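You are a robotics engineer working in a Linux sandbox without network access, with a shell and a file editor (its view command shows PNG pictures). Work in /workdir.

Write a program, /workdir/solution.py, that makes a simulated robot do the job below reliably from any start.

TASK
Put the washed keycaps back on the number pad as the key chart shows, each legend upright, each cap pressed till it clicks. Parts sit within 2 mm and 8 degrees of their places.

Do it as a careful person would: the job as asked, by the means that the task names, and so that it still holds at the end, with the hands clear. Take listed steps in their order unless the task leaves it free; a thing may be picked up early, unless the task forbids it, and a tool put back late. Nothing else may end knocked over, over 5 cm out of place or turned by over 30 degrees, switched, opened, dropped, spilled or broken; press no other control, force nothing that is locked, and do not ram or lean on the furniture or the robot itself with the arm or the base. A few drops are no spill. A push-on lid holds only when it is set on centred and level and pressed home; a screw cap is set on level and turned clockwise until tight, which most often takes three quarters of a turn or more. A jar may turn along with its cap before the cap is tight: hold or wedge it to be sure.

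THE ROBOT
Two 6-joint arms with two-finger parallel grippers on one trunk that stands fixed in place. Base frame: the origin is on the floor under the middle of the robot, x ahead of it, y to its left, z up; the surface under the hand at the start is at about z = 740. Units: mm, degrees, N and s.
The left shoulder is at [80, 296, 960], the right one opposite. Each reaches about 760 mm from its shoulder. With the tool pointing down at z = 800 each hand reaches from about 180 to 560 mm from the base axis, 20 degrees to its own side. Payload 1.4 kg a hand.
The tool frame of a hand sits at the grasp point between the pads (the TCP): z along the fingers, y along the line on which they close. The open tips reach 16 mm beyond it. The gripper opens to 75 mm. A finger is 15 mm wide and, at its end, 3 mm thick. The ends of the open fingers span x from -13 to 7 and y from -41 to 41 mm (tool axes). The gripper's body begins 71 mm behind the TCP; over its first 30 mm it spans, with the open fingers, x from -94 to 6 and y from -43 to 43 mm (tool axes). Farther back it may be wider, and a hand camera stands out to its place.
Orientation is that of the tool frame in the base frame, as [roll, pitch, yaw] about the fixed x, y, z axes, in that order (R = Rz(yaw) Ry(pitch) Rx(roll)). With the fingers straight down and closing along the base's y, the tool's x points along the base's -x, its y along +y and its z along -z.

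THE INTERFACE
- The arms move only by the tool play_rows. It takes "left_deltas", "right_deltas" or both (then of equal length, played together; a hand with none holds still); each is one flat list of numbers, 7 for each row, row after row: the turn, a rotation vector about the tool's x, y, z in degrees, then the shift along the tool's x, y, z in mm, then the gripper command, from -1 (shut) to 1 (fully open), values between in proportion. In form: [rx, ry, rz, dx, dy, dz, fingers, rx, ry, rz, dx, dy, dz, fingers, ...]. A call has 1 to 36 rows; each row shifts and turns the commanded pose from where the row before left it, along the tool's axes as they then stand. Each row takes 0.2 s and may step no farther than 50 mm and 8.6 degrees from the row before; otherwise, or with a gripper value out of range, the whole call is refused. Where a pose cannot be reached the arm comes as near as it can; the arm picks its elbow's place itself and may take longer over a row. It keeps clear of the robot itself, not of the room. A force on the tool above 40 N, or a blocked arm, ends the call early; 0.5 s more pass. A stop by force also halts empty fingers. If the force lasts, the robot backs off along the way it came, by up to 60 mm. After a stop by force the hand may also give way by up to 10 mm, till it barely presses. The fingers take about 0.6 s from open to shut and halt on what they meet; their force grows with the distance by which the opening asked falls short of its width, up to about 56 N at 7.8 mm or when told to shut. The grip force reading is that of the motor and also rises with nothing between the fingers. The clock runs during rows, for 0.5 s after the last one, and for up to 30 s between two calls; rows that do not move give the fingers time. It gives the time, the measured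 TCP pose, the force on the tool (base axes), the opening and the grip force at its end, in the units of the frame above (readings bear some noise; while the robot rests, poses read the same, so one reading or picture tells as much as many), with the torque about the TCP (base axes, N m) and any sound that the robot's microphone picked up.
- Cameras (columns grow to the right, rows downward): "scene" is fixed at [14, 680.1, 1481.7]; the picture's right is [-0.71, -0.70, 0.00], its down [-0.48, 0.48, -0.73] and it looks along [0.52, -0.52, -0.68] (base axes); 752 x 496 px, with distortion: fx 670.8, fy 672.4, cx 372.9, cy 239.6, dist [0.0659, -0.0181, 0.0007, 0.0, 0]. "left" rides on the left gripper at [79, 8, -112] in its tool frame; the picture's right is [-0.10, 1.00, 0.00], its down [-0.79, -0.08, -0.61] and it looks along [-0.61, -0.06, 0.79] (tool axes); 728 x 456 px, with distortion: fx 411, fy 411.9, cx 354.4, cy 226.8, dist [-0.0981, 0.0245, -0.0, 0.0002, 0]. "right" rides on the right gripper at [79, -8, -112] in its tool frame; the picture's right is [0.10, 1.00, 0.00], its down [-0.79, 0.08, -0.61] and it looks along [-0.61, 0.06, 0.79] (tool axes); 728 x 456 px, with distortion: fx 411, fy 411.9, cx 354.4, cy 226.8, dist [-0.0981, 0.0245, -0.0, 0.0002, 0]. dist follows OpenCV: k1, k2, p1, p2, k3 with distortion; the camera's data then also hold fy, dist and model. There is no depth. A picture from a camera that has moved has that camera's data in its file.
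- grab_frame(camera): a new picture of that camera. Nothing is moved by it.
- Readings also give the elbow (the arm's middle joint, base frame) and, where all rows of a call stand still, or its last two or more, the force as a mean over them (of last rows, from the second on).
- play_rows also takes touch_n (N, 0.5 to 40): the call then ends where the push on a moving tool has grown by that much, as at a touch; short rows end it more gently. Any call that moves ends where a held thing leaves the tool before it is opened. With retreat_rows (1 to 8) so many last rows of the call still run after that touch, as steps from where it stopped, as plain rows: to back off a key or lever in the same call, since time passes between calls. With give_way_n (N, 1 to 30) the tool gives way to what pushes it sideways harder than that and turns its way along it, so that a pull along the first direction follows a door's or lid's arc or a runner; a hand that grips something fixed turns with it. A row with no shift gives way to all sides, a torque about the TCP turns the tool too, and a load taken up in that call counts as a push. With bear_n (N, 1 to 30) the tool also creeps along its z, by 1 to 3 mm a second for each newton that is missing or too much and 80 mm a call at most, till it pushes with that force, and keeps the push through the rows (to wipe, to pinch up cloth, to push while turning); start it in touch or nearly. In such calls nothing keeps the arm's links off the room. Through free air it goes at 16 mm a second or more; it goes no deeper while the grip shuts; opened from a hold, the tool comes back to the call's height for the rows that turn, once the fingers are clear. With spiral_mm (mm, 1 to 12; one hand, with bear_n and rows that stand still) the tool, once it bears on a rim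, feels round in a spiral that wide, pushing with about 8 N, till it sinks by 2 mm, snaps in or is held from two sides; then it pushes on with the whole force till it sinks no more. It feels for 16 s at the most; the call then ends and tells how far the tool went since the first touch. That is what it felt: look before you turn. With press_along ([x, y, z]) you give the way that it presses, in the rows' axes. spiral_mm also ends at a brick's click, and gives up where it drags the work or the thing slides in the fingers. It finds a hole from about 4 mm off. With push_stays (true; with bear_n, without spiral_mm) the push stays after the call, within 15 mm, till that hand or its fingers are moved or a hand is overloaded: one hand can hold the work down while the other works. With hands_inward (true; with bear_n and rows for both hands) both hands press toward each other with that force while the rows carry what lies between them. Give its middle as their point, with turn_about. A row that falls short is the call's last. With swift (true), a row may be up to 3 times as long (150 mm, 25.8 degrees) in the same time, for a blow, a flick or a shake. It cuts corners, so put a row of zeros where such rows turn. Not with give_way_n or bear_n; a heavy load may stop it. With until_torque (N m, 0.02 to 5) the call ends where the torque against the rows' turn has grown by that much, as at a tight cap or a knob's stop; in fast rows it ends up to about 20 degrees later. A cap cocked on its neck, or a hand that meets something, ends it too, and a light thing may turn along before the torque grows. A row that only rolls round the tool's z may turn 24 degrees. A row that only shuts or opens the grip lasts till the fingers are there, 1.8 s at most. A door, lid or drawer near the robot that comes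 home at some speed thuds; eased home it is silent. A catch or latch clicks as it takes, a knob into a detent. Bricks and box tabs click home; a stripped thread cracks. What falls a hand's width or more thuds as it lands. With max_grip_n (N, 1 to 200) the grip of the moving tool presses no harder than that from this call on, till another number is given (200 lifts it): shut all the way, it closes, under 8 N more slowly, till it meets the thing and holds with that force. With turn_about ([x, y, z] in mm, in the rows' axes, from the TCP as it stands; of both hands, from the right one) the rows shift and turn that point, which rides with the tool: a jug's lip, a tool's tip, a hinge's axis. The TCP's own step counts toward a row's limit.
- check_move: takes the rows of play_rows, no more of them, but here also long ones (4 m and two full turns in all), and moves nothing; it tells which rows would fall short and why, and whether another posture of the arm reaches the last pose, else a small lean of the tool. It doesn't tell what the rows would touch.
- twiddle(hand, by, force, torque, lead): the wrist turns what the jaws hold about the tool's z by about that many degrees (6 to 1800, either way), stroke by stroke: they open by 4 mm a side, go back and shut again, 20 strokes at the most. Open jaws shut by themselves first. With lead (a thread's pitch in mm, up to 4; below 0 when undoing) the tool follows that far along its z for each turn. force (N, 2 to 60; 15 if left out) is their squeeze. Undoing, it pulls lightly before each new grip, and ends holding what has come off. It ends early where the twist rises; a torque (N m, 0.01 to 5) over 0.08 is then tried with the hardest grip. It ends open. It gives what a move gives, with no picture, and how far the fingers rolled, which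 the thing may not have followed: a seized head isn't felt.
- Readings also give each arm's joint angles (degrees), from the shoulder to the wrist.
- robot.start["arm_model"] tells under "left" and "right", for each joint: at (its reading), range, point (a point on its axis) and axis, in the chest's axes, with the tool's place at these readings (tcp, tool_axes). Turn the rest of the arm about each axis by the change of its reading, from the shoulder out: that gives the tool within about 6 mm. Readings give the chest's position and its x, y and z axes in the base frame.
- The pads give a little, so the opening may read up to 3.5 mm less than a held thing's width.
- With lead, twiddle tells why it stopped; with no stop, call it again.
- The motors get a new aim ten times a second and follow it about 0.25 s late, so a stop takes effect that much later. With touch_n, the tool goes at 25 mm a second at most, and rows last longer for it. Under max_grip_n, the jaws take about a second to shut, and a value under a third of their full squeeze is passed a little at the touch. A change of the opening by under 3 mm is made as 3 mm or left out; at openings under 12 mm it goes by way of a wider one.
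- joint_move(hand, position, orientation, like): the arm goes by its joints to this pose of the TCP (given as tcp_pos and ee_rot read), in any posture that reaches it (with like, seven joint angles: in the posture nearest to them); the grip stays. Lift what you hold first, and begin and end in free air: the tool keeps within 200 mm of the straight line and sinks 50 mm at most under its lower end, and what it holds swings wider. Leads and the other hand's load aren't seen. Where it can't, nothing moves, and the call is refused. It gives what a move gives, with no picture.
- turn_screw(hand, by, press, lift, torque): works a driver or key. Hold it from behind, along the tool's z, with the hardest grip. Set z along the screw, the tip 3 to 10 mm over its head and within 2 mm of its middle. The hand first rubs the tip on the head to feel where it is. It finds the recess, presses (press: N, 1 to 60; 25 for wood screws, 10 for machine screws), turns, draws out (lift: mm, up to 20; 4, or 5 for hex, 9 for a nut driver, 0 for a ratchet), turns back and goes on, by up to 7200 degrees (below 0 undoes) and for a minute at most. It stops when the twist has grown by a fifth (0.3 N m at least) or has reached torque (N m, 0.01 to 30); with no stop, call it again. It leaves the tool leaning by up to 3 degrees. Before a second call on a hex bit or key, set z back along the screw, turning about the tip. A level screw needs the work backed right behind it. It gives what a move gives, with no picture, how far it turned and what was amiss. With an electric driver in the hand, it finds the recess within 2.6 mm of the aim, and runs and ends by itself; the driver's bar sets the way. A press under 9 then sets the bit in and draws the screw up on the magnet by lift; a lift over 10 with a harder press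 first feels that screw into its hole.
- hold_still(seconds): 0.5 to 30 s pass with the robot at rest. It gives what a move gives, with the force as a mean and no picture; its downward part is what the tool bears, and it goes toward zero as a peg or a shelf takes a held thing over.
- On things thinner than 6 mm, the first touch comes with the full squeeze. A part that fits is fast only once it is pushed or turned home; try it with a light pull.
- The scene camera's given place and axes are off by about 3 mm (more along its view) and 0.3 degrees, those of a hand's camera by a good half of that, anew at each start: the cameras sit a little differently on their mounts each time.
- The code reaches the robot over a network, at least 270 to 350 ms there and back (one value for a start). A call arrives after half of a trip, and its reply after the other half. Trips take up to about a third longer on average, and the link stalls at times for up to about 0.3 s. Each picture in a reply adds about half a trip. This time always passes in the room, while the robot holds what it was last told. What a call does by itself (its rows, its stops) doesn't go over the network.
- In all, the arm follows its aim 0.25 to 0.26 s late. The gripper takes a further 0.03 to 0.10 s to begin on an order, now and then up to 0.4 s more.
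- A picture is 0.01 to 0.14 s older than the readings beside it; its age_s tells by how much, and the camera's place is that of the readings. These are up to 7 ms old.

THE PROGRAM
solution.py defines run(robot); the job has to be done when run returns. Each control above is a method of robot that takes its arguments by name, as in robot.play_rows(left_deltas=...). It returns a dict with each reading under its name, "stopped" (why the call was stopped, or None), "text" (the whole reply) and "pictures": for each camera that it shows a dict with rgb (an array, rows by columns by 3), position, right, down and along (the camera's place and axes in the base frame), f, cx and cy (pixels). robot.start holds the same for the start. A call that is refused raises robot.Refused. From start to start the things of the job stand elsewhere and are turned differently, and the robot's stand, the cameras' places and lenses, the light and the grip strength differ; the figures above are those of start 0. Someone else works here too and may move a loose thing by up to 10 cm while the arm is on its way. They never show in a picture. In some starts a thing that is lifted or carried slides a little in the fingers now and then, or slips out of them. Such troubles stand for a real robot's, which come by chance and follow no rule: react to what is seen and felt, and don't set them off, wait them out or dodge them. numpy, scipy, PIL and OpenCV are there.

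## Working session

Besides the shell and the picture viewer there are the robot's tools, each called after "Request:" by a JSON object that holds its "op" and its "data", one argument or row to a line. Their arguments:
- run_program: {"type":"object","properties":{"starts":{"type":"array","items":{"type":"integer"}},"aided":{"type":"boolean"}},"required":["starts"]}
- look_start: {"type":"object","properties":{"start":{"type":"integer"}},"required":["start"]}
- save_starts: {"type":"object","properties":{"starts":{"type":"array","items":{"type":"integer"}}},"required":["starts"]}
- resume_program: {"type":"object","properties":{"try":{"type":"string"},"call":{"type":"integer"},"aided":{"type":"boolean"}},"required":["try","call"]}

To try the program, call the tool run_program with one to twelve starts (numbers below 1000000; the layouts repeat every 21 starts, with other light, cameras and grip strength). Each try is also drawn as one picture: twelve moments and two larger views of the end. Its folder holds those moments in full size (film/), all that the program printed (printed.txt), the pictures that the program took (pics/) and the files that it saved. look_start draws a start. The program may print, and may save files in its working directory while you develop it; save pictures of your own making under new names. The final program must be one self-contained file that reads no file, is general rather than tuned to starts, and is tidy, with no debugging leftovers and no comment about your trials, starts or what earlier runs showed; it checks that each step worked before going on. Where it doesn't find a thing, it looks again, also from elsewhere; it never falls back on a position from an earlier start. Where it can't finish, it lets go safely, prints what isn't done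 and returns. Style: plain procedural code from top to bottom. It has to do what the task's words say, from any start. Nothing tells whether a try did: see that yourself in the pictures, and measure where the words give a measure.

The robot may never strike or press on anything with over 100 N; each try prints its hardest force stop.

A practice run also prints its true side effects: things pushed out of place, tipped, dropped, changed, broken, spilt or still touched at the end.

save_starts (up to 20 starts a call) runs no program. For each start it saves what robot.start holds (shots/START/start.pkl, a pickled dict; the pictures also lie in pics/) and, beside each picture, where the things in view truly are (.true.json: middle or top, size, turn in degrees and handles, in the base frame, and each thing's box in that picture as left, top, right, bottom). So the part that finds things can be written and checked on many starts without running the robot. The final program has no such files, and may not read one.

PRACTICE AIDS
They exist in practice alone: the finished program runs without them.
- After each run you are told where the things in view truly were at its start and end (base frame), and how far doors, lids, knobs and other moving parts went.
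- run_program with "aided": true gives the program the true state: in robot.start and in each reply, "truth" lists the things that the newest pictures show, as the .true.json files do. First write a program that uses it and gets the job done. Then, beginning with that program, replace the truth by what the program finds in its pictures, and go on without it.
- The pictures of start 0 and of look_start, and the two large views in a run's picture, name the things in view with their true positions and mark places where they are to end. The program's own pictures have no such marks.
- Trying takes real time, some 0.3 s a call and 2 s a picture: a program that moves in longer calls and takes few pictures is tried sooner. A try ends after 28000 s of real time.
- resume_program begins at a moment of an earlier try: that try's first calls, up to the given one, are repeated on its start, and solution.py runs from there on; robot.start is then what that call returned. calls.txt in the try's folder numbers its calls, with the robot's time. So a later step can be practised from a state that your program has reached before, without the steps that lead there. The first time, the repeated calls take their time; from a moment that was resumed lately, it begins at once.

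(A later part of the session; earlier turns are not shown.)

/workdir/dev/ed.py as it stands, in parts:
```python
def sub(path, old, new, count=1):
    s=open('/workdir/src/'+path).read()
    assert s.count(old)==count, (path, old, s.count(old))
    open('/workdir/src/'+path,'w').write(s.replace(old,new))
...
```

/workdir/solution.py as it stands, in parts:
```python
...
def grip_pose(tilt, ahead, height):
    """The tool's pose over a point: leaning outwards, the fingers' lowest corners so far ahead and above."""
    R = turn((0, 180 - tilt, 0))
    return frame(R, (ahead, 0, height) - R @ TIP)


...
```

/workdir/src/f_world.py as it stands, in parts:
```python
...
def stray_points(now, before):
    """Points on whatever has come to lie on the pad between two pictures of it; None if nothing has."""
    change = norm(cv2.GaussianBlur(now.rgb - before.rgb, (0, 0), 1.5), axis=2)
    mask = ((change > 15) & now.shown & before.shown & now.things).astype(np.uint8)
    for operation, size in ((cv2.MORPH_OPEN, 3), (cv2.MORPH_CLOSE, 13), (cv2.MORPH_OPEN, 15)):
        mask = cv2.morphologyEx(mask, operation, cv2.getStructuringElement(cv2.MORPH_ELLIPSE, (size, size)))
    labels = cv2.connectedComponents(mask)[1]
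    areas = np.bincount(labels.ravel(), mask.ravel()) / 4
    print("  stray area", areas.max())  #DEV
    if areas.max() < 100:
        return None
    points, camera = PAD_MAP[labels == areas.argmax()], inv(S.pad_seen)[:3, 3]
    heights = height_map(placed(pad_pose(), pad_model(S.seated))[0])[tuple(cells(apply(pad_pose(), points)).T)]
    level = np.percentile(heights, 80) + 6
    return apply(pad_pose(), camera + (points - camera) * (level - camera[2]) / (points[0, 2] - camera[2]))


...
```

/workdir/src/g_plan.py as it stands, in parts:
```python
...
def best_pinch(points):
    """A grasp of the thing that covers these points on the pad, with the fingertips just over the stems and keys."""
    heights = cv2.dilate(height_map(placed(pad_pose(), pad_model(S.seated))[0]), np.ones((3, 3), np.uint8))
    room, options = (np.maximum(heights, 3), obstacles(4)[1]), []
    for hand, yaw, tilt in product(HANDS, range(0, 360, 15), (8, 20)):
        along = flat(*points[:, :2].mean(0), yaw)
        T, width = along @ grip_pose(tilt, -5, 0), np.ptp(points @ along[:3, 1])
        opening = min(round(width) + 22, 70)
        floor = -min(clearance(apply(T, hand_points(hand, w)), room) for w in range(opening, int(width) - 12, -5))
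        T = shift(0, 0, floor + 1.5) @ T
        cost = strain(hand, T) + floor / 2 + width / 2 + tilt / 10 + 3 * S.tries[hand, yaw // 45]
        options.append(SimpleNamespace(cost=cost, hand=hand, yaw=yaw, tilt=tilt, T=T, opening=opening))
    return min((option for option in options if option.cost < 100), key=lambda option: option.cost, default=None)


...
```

```bash
cd /workdir; cat src/z_dev.py dev/r2.py dev/r1.py dev/off.py dev/m1.py dev/s3.py; ls runs | tail -20
```

```text
DEBUG = True
import pickle, time, copy
np.set_printoptions(precision=2, suppress=True, linewidth=200)
LOG = []
WALL_TIME = {}
T0 = time.time()
class Counted:
    def __init__(self, robot, n=0, start=None):
        self.r, self.n, self.Refused, self.truth = robot, n, robot.Refused, robot.start.get("truth")
        self.start = dict(start or {}, **robot.start)
        if start: self.start.update({k: start[k] for k in ("arm_model", "chest position", "pictures")})
    def __getattr__(self, name):
        def call(**k):
            self.n += 1
            if self.n > MAX_CALLS: raise RuntimeError('too many calls')
            t0 = time.time(); r = getattr(self.r, name)(**k); WALL_TIME[name] = WALL_TIME.get(name, 0) + np.array([1, time.time() - t0])
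            if r.get("truth"): self.truth = r["truth"]
            return r
        return call
def true_of(word):
    return [(t["name"][:-7], t.get("centre"), t.get("yaw"), {k: v for k, v in t.items() if k not in ("name", "centre", "yaw", "size", "box")}) for t in S.robot.truth or [] if word in t["name"]]
def trace(hand, n):
    r = S.reading
    extra = [l for l in r["text"].split("\n") if not l.startswith(("left", "right", "chest", "time_s"))]
    print("   #%d t %.0f %s %2d rows p" % (S.robot.n, r["time_s"], hand[0], n), r[hand + "_tcp_pos"], "aim-q", S.aim_joints[hand] - S.joints[hand], "F", r[hand + "_force"], "w", r[hand + "_width"], r[hand + "_finger_force"], extra or "", flush=True)
def keep(hand, picture, reply, tag=""):
    picture["n"] = len(LOG)
    LOG.append(dict(h=hand, pic=dict(reply["pictures"][hand], marks=picture.setdefault("marks", [])), call=S.robot.n, truth=reply.get("truth"), tag=tag, r={k: v for k, v in S.reading.items() if k not in ("pictures", "truth")}, state=S.state.copy(), mount=S.mount[hand].copy(), aim=dict(S.aim_joints), seated=set(S.seated), read=S.read[hand], q=S.joints[hand]))
def plain_start():
    return {k: v for k, v in S.robot.start.items() if k not in ("truth",)}
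def dump():
    pickle.dump((plain_start(), LOG), open("log.pkl", "wb"))
def checkpoint():
    d = {k: v for k, v in vars(S).items() if k != "robot"}
    d["reading"] = {k: v for k, v in S.reading.items() if k not in ("pictures", "truth")}
    d.pop("views", None)
    pickle.dump((plain_start() if not getattr(S, "saved", 0) else None, d), open("ck%d.pkl" % S.robot.n, "wb")); S.saved = S.robot.n if not getattr(S, "saved", 0) else S.saved
    print("checkpoint", S.robot.n, "wall %.0f cpu %.0f" % (time.time() - T0, time.process_time()), WALL_TIME, flush=True)
def restore(robot, folder, n):
    start, d = pickle.load(open("/workdir/runs/%s/ck%d.pkl" % (folder, n), "rb"))
    start = start or pickle.load(open("/workdir/runs/%s/ck%d.pkl" % (folder, d["saved"]), "rb"))[0]
    S.clicked = False; vars(S).update(d)
    S.robot = Counted(robot, n, start); S.views = survey_views(); S.saved = 0
import builtins
OUT = None
def print(*a, **k):
    global OUT
    if not hasattr(getattr(S, "robot", None), "n"):
        return builtins.print(*a, **k)
    OUT = OUT or open("out.txt", "w")
    k.pop("flush", None)
    builtins.print(*a, **k, file=OUT, flush=True)
np.set_printoptions(legacy="1.25")
STOP_AFTER = 99
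SKIP_CLICK = False
MAX_CALLS = 1100
NAMES = dict(zip("0123456789", "zero one two three four five six seven eight nine".split()), **{"Num": "num", "/": "slash", "*": "star", "-": "minus", "+": "plus", "Enter": "enter", ".": "point"})
def true_of_key(key):
    return [(t["centre"], t["yaw"], t["tilt"], t["foot_top_z"]) for t in S.robot.truth or [] if "keycap" in t["name"] and (NAMES.get(key, "?") in t["name"] or key == "." and "dot" in t["name"])]
def restore_at(robot, folder, n):
    import glob, re
    k = max(x for x in (int(re.findall(r"ck(\d+)", f)[0]) for f in glob.glob("/workdir/runs/%s/ck*.pkl" % folder)) if x <= n)
    restore(robot, folder, k); S.robot.n = n
    if k < n:
        take_reading(robot.start); S.fresh = {h: 0 for h in HANDS}
        S.aim, S.aim_joints = dict(S.read), dict(S.joints)
        S.opening = {h: 0 if S.reading[h + "_finger_force"] > 3 else S.reading[h + "_width"] for h in HANDS}
        S.parked = {h for h in S.parked if S.read[h][2, 3] > 900}
MISHAPS = []
def mishap(hand):
    """dev test of the recovery code: open the fingers over the pad"""
    if MISHAPS and MISHAPS[0][0] <= len(S.seated) and S.held is not None:
        _, dx, dy, dz = MISHAPS.pop(0)
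        print("  MISHAP", dx, dy, dz)
        go(hand, shift(dx, dy, dz) @ tool_pose(hand))
        send(hand, [S.reading[hand + "_width"] + 12]); send(hand, [0], max_grip_n=25)
STOP_AFTER = 5
MAX_CALLS = 450
real_run = run
def run(robot):
    rng = np.random.default_rng(int(abs(robot.start["left_tcp_pos"][0] * 1000 + robot.start["right_tcp_pos"][1] * 10)) + 7)
    MISHAPS.extend([(0, rng.uniform(-70, -10), rng.uniform(5, 50), rng.uniform(0, 10)), (1, -130, 30, 25), (2, rng.uniform(-6, 6), rng.uniform(-6, 6), -5), (3, rng.uniform(-20, 0), rng.uniform(-25, 0), 0), (4, rng.uniform(-40, 0), rng.uniform(0, 40), 0)])
    try:
        begin(Counted(robot))
        for hand in HANDS:
            calibrate(hand, developed(robot.start["pictures"][hand]))
        survey()
        work()
        clear_hands()
        builtins.print("END", len(S.seated), S.silent, dict((k, v) for k, v in S.tries.items() if not isinstance(k, tuple) and v > 2))
    except Exception:
        import traceback
        builtins.print("END CRASH", len(S.seated), traceback.format_exc()[-700:].replace("\n", " | "))
    finally:
        dump()
STOP_AFTER = 99
MAX_CALLS = 1100
real_run = run
def run(robot):
    try:
        real_run(Counted(robot))
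        builtins.print("END", len(S.seated), [k for k in KEYS if k not in S.seated], dict((k, v) for k, v in S.tries.items() if not isinstance(k, tuple) and v > 2), S.silent, S.doubtful)
    except Exception:
        import traceback
        builtins.print("END CRASH", len(S.seated), traceback.format_exc()[-700:].replace("\n", " | "))
    finally:
        dump()
import pickle,sys,time,json,numpy as np,cv2
from types import SimpleNamespace as NS
from lib import *
from e0 import hcat,vcat,kname as _k
def kname(n):
    k=_k(n);return {'num':'Num','enter':'Enter'}.get(k,k)
def load_start(s):
    d=pickle.load(open(f'/workdir/shots/{s}/start.pkl','rb'));begin(NS(start=d));S.seated=set();return d
def truth(s):
    th={}
    for c in ['scene','left','right']:
        for t in json.load(open(f'/workdir/shots/{s}/pics/000_{c}.true.json'))['things']:
            if t['name'].endswith('keycap'):th[kname(t['name'])]=t
    return th
def fl(p):
    p=developed(p);p.pop('marks',None);return p
def marks(p,sc=2,box=None,gamma=1):
    im=cv2.resize((255*np.clip(p['rgb'][:,:,::-1]/255,0,1)**gamma).astype('u1'),None,fx=sc,fy=sc,interpolation=cv2.INTER_CUBIC)
    for u,g in p.get('marks',[]):
        for a,o in zip(((u+.5)*sc-.5).round().astype(int),g):cv2.circle(im,tuple(a),0 if sc<3 else 1,(0,255,255) if o else (255,0,255),-1)
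    if box is not None:im=im[int(box[1]*sc):int(box[3]*sc),int(box[0]*sc):int(box[2]*sc)]
    return im
def load_run(run):
    import os
    if not os.path.exists(f'/workdir/runs/{run}/pics.npy'): os.system(f'python3 /workdir/dev/mk.py /workdir/runs/{run}')
    st,log=pickle.load(open(f'/workdir/runs/{run}/lite.pkl','rb'));P=np.load(f'/workdir/runs/{run}/pics.npy',mmap_mode='r')
    for i,d in enumerate(log):d['pic']['rgb']=P[i]
    begin(NS(start=st));return log
def use(d):
    h=d['h'];S.reading=d['r'];S.state=d['state'].copy();S.mount[h]=d['mount'];S.read[h]=d['read'];S.joints[h]=d['q'];S.seated=set(d['seated']);return h,fl(d['pic'])
import lib
def replay(d):
    h=d['h'];S.reading=d['r'];S.opening[h]=d['r'][h+'_width']
    def snap(h,tag=''):
        take_pose(h,d['read'],d['q']);return fl(d['pic'])
    lib.snapshot=snap;return look(h)
def quiet():lib.print=lambda *a,**k:None
def all_truth(log):
    th={}
    for d in log:
        for t in d['truth'] or []:
            if 'keycap' in t['name']:th.setdefault(kname(t['name']),t)
    return th
def load_ck(run,n):
    import glob,re
    ns=sorted(int(re.findall(r'ck(\d+)',f)[0]) for f in glob.glob(f'/workdir/runs/{run}/ck*.pkl'))
    k=max(x for x in ns if x<=n)
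    vars(S).update(pickle.load(open(f'/workdir/runs/{run}/ck{k}.pkl','rb'))[1]);return k
import sys; sys.path.insert(0,'dev')
from off import *
# m1.py cols scale box run:call[r] ...
cols=int(sys.argv[1]);sc=float(sys.argv[2]);box=[int(v) for v in sys.argv[3].split(',')];ims=[]
for spec in sys.argv[4:]:
    raw=spec.endswith('r');run,call=spec.rstrip('r').split(':');log=load_run(run)
    d=min(log,key=lambda d:abs(d['call']-int(call)-.9))
    p=dict(developed(d['pic']))
    if raw:p.pop('marks',None)
    im=marks(p,sc,box,0.7);cv2.putText(im,spec[4:]+' c%d'%d['call'],(3,14),0,.5,(0,255,0));ims.append(im)
while len(ims)%cols:ims.append(ims[0]*0)
cv2.imwrite('dev/v.png',vcat([hcat(ims[i:i+cols]) for i in range(0,len(ims),cols)]))
import sys,re
def tr(l):
    m=re.search(r'\(\[(.*?)\], (\S+), (\S+),',l); return (m.group(1).replace('.0','').replace(' ','')+'/t'+m.group(3).replace('.0','')) if m else ''
for d in sys.argv[1:]:
    out=[];ex=0;n=0
    for l in open(d+'/out.txt'):
        m=re.match(r'   #(\d+)',l)
        if m:n=int(m.group(1))
        if l.startswith('EXPLORE'): ex+=float(l.split('worth')[1].split()[0])>=12;continue
        t=None;w=l.split()
        if l.startswith('CAP'): t='\n%s #%d:%s'%(w[1],n,tr(l))
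        elif 'hover' in l: t='hv(%s,%s,%s%s)'%(w[2][0],w[3],w[4],'' if w[-2]=='0' else ',r%s>%s'%(w[-2],w[-1]))
        elif 'GRIP h' in l: t='G%s/%s'%(w[2],w[4])
        elif 'at cap' in l: t='a'
        elif 'REFIT' in l: t='R'
        elif 'clicked at' in l: t=None if '14' in l else 'c'+w[-1]
        elif 'PRESSED' in l: t='PRESS'+w[-1][0]
        elif 'set down' in l: t='DOWN'
        elif 'off seat' in l: t='o'
        elif 'NOT SEATED' in l: t='NOT'
        elif 'SEATED' in l: t='OK' if l.count('True')==2 else 'OK?'+''.join(x[0] for x in w if x in ('True','False'))
        elif 'DROPPED' in l: t='DROPPED'
        elif 'MISHAP' in l: t='MISHAP'
        elif 'PINCH' in l: t='PINCH#%d(%s)'%(n,tr(l))
        elif 'RAKE' in l: t='\nRAKE#%d(%s %s)'%(n,w[1],tr(l))
        elif 'stray area' in l: t='stray%.0f'%float(w[-1])
        elif 'closer look' in l: t='cl(%s)'%w[3]
        elif 'no grasp' in l: t='ng(%s)'%w[3]
        elif 'LOSE' in l: t='lose'
        elif 'SURPRISE' in l: t='!'
        elif 'search' in l: t='search'
        elif 'stopped' in l: t='STOP'
        elif 'out of reach' in l: t='SHORT'
        elif l.startswith(('Not done','Done','END')): t='\n'+l.strip()
        if t:
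            if ex: out.append('E%d'%ex);ex=0
            out.append(t)
    s=' '.join(out)
    s=re.sub(r'( \S+)\1{2,}',lambda m:'%s*%d'%(m.group(1),len(m.group(0))//len(m.group(1))),s)
    s=re.sub(r'\n(\S+) \S* hv\(\w,\d+,\d+\)( a| a a)? G\S+ R( o|\*[34])* OK (?=\n|$|\[|\()',r'[\1] ',s+' ');s=re.sub(r'\n(\S+) \S* hv\(\w,\d+,\d+\)( a| a a)? G\S+ R DOWN (?=\n|\[|\()',r'(\1) ',s)
    print('==',d,'calls',n,s)
045_start12
045_start14
045_start15
045_start16
045_start17
045_start4
045_start5
045_start6
045_start9
046_start6
047_start6
048_start0
048_start12
048_start16
049_start1
049_start10
049_start16
049_start19
049_start3
049_start7
```

```bash
cd /workdir; python dev/s3.py runs/049_* | cut -c1-900; for d in runs/049_*; do echo $d; grep -E "MISHAP|DROPPED|PINCH|stray area|Traceback" $d/out.txt | cut -c1-200 | head -24; done
```

```text
== runs/049_start1 calls 449 search E15 
- #41:539,288,746/t0 hv(l,270,28) a G8.6/8.2 R MISHAP DROPPED lose stray723 PINCH#58(486,105,764/t158) DROPPED lose stray0 lose E1 cl(None) 
None #72: hv(l,180,-28,r180>45) a G10.2/0.5 DOWN lose 
None #88: hv(r,270,28,r101>None) a G5.4/14.0 DOWN lose 
None #105: hv(l,180,-24,r101>46) a a G10.7/1.2 DOWN lose [-] (*) 
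* #158:454,210,746/t0 hv(l,180,28) lose a G8.4/8.9 R MISHAP DROPPED lose stray0 lose [*] 
/ #193:438,302,746/t0 hv(l,270,28) a G8.3/7.4 R a G9.8/9.7 R MISHAP DROPPED lose STOP PRESS2 OK 
Num #244:363,133,746/t0 hv(l,270,28) a G8.9/8.9 R MISHAP DROPPED lose stray846 PINCH#260(542,101,773/t67) DOWN lose 
None #273: hv(r,0,45,r101>-28) a G6.2/1.2 DOWN lose (Num) [Num] 
+ #325:454,-62,746/t0 hv(l,180,28) a G9.5/9.7 R MISHAP DROPPED lose stray1353 PINCH#343(496,102,768/t52) DROPPED lose stray1372 PINCH#353() DROPPED lose stray1394 PINCH#363() DROPPED lose stray1330 PINCH#370() DROPPED lose stray1202 PINCH#379() DROPPED lose stray1222 PINCH#387() STOP DROPPED lose stray1186 PINCH#396() STOP DROPPED lose stray1210 PINCH#405() DROPPED lose stray1214 PINCH#412() DROPPED lose stray1213 PINCH#419() DROPPED lose stray1205 PINCH#426() DROPPED lose stray1212 PINCH#433() DROPPED lose stray1250 PINCH#441() STOP DROPPED lose 
== runs/049_start10 calls 72 search search lose E1 lose lose E1 lose lose E6 
- #28:427,-74,746/t0 hv(r,0,32) a a G9.1/9.5 R MISHAP DROPPED lose stray844 PINCH#45(506,17,765/t148) DROPPED lose stray977 PINCH#56() DROPPED lose stray930 PINCH#65() DROPPED lose stray8753 
== runs/049_start16 calls 450 search E4 (-) 
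- #33:362,1,746/t0 hv(l,90,28) a G8.7/8.4 R MISHAP DROPPED lose stray876 PINCH#48(470,57,762/t0) DROPPED lose stray869 PINCH#55() DROPPED lose stray818 PINCH#69() DROPPED lose stray868 PINCH#78() DROPPED lose stray838 PINCH#86() DROPPED lose stray1088 PINCH#94() DROPPED lose stray1200 PINCH#109() DROPPED lose stray955 PINCH#118() DROPPED lose stray1263 PINCH#126() DROPPED lose stray858 PINCH#138() DROPPED lose stray800 PINCH#148() DROPPED lose stray694 PINCH#159() DROPPED lose stray748 PINCH#174() DROPPED lose stray110 PINCH#185() DROPPED lose stray84 lose E13 cl(None) ng(None) 
+ #226:428,6,746/t0 hv(l,180,24) a G9.2/9.1 R lose a G9.4/9.9 R E18 
None #276: hv(r,270,20,r101>None) a G6.0/52.3 DOWN lose 
None #294: hv(r,270,-8,r101>None) a G9.1/12.6 DOWN lose 
None #311: hv(l,180,-28,r101>45) a G10.1/1.2 DOWN lose [-] (*) 
* #369:421,-59,746/t0 hv(l,90,28) a G8.1/7.6 R a G8.9/8.4 R MISHAP DROPPED lose stray0 lose [*] 
/ #421: hv(l,0,28) a G9.1/9.2 R MISHAP DROPPED lose stray881 PINCH#436(553,61,768/t61) STOP DROPPED lose 
== runs/049_start19 calls 449 search E15 (-) 
- #58:422,63,746/t0 hv(l,270,28) a G9.6/9.1 R MISHAP DROPPED lose stray0 lose E2 
- #78:586,-84,746/t0 hv(r,0,28) lose a G7.1/7.1 R DOWN [-] (*) 
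* #138:481,149,746/t0 hv(l,180,28) a G9.5/8.7 R MISHAP DROPPED lose stray0 lose [*] 
/ #180:450,213,746/t0 hv(l,0,28) a G8.9/9.1 R MISHAP DROPPED lose stray597 PINCH#195(550,70,768/t128) STOP DROPPED lose stray0 lose E19 
+ #246:324,61,746/t0 hv(r,0,32) a G8.6/9.7 R lose o o OK (9) 
9 #281:421,-62,746/t0 hv(l,270,28) a G8.9/8.6 R MISHAP DROPPED lose stray892 PINCH#297(508,27,769/t75) STOP DROPPED lose stray872 PINCH#308() DROPPED lose stray799 PINCH#319() DROPPED lose stray792 PINCH#330() DROPPED lose stray817 PINCH#340() DROPPED lose stray744 PINCH#351() DROPPED lose stray670 PINCH#360() DROPPED lose stray722 PINCH#370() DROPPED lose stray778 PINCH#380() DROPPED lose stray772 PINCH#389() DROPPED lose stray735 PINCH#410() DROPPED lose stray816 PINCH#420() STOP DROPPED lose stray0 lose E8 
6 #449:634,54,746/t0 hv(l,194,45) 
== runs/049_start3 calls 450 search E8 (-) 
- #41:423,-30,746/t0 hv(l,90,28) a G8.5/8.5 R MISHAP DROPPED lose stray134 PINCH#55(558,90,767/t66) DROPPED lose stray108 PINCH#77() DROPPED lose stray42 lose E22 (+) 
+ #160:484,-58,746/t0 hv(l,180,28) lose E9 [+] 
9 #209:388,112,746/t0 hv(l,270,28) a G9.2/9.2 R MISHAP DROPPED lose stray0 lose E7 
9 #239:410,73,746/t0 hv(l,0,28) a G9.1/9.2 R STOP DROPPED lose stray639 PINCH#251(530,48,768/t126) DROPPED lose stray646 PINCH#265() DROPPED lose stray661 PINCH#272() STOP DROPPED lose stray663 PINCH#288() DROPPED lose STOP stray796 PINCH#298() DOWN lose E9 
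None #331: hv(l,180,-18,r101>48) a a G11.0/1.0 DOWN lose E6 [9] 
8 #387:391,293,746/t0 hv(l,270,28) a G9.4/9.2 R MISHAP DROPPED lose stray786 PINCH#401(540,67,768/t61) DROPPED lose stray846 PINCH#411() DROPPED lose stray792 PINCH#422() DROPPED lose stray790 PINCH#430() DROPPED lose stray824 PINCH#444() 
== runs/049_start7 calls 449 search E7 (-) 
- #38:424,90,746/t0 hv(l,90,28) a G9.8/10.0 R MISHAP DROPPED lose stray837 PINCH#52(532,168,769/t48) STOP DROPPED lose stray957 PINCH#65() STOP DROPPED lose stray759 PINCH#75() STOP DROPPED lose stray720 PINCH#84() DOWN lose 
None #105: hv(l,90,20,r101>None) a G5.0/14.0 DOWN lose 
None #121: hv(l,0,45,r101>-28) a G5.7/2.0 DOWN lose [-] 
* #163:513,258,746/t0 hv(l,0,28) a G9.4/10.0 R MISHAP STOP DROPPED lose stray666 PINCH#181(530,167,767/t128) DOWN lose 
None #194: hv(l,0,41,r101>-30) a G5.5/1.0 DOWN lose [*] 
/ #233:334,292,746/t0 hv(l,0,28) a G9.6/8.0 R a G9.8/9.0 R MISHAP DROPPED lose stray701 PINCH#254(546,167,769/t53) lose DOWN lose 
None #267: hv(l,270,45,r180>-28) a G5.0/2.0 DOWN lose 
None #282: hv(l,0,36,r101>-35) a G4.2/1.0 DOWN lose [/] (Num) 
Num #337:481,241,746/t0 hv(l,90,28) a a G9.7/8.0 R MISHAP DROPPED lose stray835 PINCH#356(534,177,768/t62) DOWN lose [Num] 
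+ #409:405,158,746/t0 hv(l,180,28) a G8.3/9.0 R MISHAP DROPPED lose stray1494 PINCH#423(501,148,769/t62) STOP DROPPED lose stray1267 PINCH#432() DOWN lose 
None #445: hv(l,180,-28,r101>45) a 
runs/049_start1
  MISHAP -40.56984341195341 35.56234466630538 1.1164429276364807
   DROPPED - [([486.0, 105.0, 764.0], 8.0, 158, [755.0, 774.0])]
  stray area 723.0
  PINCH left 15 8 50 [481.14 105.07 769.6 ] [([486.0, 105.0, 764.0], 8.0, 158, [755.0, 774.0])]
   DROPPED None []
  stray area 0.0
  MISHAP -130 30 25
   DROPPED * [([431.0, 121.0, 746.0], -90.0, 0, [740.0, 752.0])]
  stray area 0.0
  MISHAP 4.359399476645654 -2.3401663672161215 -5
   DROPPED / [([561.0, 109.0, 771.0], -92.0, 0, [765.0, 778.0])]
  MISHAP -8.694876991498866 -19.72480477526259 0
   DROPPED Num [([542.0, 101.0, 773.0], -43.0, 67, [761.0, 785.0])]
  stray area 846.25
  PINCH left 345 8 47 [529.66 108.77 769.6 ] [([542.0, 101.0, 773.0], -43.0, 67, [761.0, 785.0])]
  MISHAP -37.31332024743447 32.86566382711885 0
   DROPPED + [([496.0, 102.0, 768.0], -93.0, 52, [756.0, 779.0])]
  stray area 1353.25
  PINCH left 0 8 56 [492.4  106.12 769.6 ] [([496.0, 102.0, 768.0], -93.0, 52, [756.0, 779.0])]
   DROPPED None []
  stray area 1372.25
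  PINCH left 345 8 59 [493.31 108.3  769.6 ] []
   DROPPED None []
  stray area 1393.75
runs/049_start10
  MISHAP -25.773348870386513 13.004949599010153 0.7397960818280758
   DROPPED - [([506.0, 17.0, 765.0], -107.0, 148, [755.0, 775.0])]
  stray area 843.5
  PINCH right 75 20 53 [503.47  21.7  769.61] [([506.0, 17.0, 765.0], -107.0, 148, [755.0, 775.0])]
   DROPPED None []
  stray area 977.0
  PINCH left 345 20 58 [501.53  26.15 769.61] []
   DROPPED None []
  stray area 929.75
  PINCH left 300 20 56 [503.64  28.59 769.61] []
   DROPPED None []
  stray area 8753.25
runs/049_start16
  MISHAP -63.28246168638448 29.930202076536787 3.7093842399694354
   DROPPED - [([470.0, 57.0, 762.0], 41.0, 0, [756.0, 768.0])]
  stray area 876.5
  PINCH left 300 8 58 [472.8   61.21 769.6 ] [([470.0, 57.0, 762.0], 41.0, 0, [756.0, 768.0])]
   DROPPED None []
  stray area 869.25
  PINCH left 315 8 57 [471.94  60.47 769.6 ] []
   DROPPED None []
  stray area 817.75
  PINCH left 0 8 60 [470.49  57.29 768.3 ] []
   DROPPED None []
  stray area 868.0
  PINCH left 300 8 58 [472.82  61.41 769.6 ] []
   DROPPED None []
  stray area 837.75
  PINCH left 315 8 56 [472.    60.72 769.6 ] []
   DROPPED None []
  stray area 1087.75
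  PINCH right 90 20 62 [476.42  44.92 767.21] []
   DROPPED None []
  stray area 1199.75
  PINCH right 15 20 60 [477.86  58.65 769.61] []
   DROPPED None []
  stray area 955.0
runs/049_start19
  MISHAP -11.82854499646323 14.47427306467698 8.554927303219472
   DROPPED - [([586.0, -84.0, 746.0], 130.0, 0, [740.0, 752.0])]
  stray area 0.0
  MISHAP -130 30 25
   DROPPED * [([429.0, 71.0, 746.0], -90.0, 0, [740.0, 752.0])]
  stray area 0.0
  MISHAP -2.065363672017501 5.4030037350397535 -5
   DROPPED / [([550.0, 70.0, 768.0], 0.0, 128, [754.0, 782.0])]
  stray area 597.25
  PINCH left 345 20 47 [541.82  72.55 769.61] [([550.0, 70.0, 768.0], 0.0, 128, [754.0, 782.0])]
   DROPPED None []
  stray area 0.0
  MISHAP -16.09816626459785 -7.856388606722184 0
   DROPPED 9 [([508.0, 27.0, 769.0], -105.0, 75, [756.0, 783.0])]
  stray area 892.0
  PINCH left 0 20 56 [497.85  20.52 768.81] [([508.0, 27.0, 769.0], -105.0, 75, [756.0, 783.0])]
   DROPPED None []
  stray area 872.5
  PINCH right 45 20 49 [499.24  15.9  775.21] []
   DROPPED None []
  stray area 798.75
  PINCH right 30 20 49 [490.28  11.01 768.01] []
   DROPPED None []
  stray area 792.0
runs/049_start3
  MISHAP -15.95712326715595 46.71469167515561 4.480011863258746
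   DROPPED - [([558.0, 90.0, 767.0], -164.0, 66, [756.0, 778.0])]
  stray area 133.5
  PINCH left 270 20 37 [538.27  97.29 758.78] [([558.0, 90.0, 767.0], -164.0, 66, [756.0, 778.0])]
   DROPPED None []
  stray area 108.5
  PINCH left 90 8 35 [538.79  87.42 761.97] []
   DROPPED None []
  stray area 42.25
  MISHAP -130 30 25
   DROPPED 9 [([410.0, 73.0, 746.0], -91.0, 0, [740.0, 752.0])]
  stray area 0.0
   DROPPED 9 [([530.0, 48.0, 768.0], -7.0, 126, [754.0, 782.0])]
  stray area 639.25
  PINCH left 315 20 50 [525.74  55.08 775.21] [([530.0, 48.0, 768.0], -7.0, 126, [754.0, 782.0])]
   DROPPED None []
  stray area 645.75
  PINCH left 0 20 50 [526.74  50.8  777.61] []
   DROPPED None []
  stray area 661.0
  PINCH left 255 20 54 [531.94  55.4  769.61] []
   DROPPED None []
  stray area 663.0
  PINCH left 285 20 54 [530.35  56.2  769.61] []
runs/049_start7
  MISHAP -20.826783321297896 45.606807049935966 8.345953229058452
   DROPPED - [([532.0, 168.0, 769.0], -82.0, 48, [758.0, 781.0])]
  stray area 837.0
  PINCH left 30 8 52 [525.44 165.56 769.6 ] [([532.0, 168.0, 769.0], -82.0, 48, [758.0, 781.0])]
   DROPPED None []
  stray area 957.0
  PINCH left 345 8 57 [522.94 166.91 769.6 ] []
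   DROPPED None []
  stray area 758.75
  PINCH left 0 8 48 [524.49 167.83 769.6 ] []
   DROPPED None []
  stray area 720.0
  PINCH left 345 8 46 [524.87 170.4  769.6 ] []
  MISHAP -130 30 25
   DROPPED * [([530.0, 167.0, 767.0], -55.0, 128, [754.0, 781.0])]
  stray area 666.0
  PINCH left 45 8 50 [523.67 164.   769.6 ] [([530.0, 167.0, 767.0], -55.0, 128, [754.0, 781.0])]
  MISHAP -5.561780116614159 -1.013696167801914 -5
   DROPPED / [([546.0, 167.0, 769.0], 91.0, 53, [756.0, 782.0])]
  stray area 701.25
  PINCH left 300 20 58 [542.15 171.65 769.61] [([546.0, 167.0, 769.0], 91.0, 53, [756.0, 782.0])]
  MISHAP -15.545130159231945 -1.2701679509992836 0
   DROPPED Num [([534.0, 177.0, 768.0], -93.0, 62, [756.0, 780.0])]
  stray area 835.25
```

```bash
cd /workdir; cat dev/ed.py dev/build.sh; python - <<'E'
import sys; sys.path.insert(0,'dev')
from ed import *
sub('f_world.py', "    if areas.max() < 100:\n", "    if not 100 < areas.max() < 2000:\n")
sub('g_plan.py', "T, width = along @ grip_pose(tilt, -5, 0), np.ptp(points @ along[:3, 1])", "T, width = along @ grip_pose(tilt, -5, 0), min(np.ptp(points @ along[:3, 1]), 60)")
E
bash dev/build.sh dev/r1.py; python -c "import ast;ast.parse(open('solution.py').read())"
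```

```text
def sub(path, old, new, count=1):
    s=open('/workdir/src/'+path).read()
    assert s.count(old)==count, (path, old, s.count(old))
    open('/workdir/src/'+path,'w').write(s.replace(old,new))
def between(path, start, end, new):
    s=open('/workdir/src/'+path).read()
    i=s.index(start); j=s.index(end,i+1) if end else len(s)
    open('/workdir/src/'+path,'w').write(s[:i]+new+s[j:])
#!/bin/bash
# usage: build.sh [extra.py]  -> development build
cd /workdir; cat src/[a-y]_*.py src/z_dev.py > dev/lib.py; cat dev/lib.py $1 > solution.py
```

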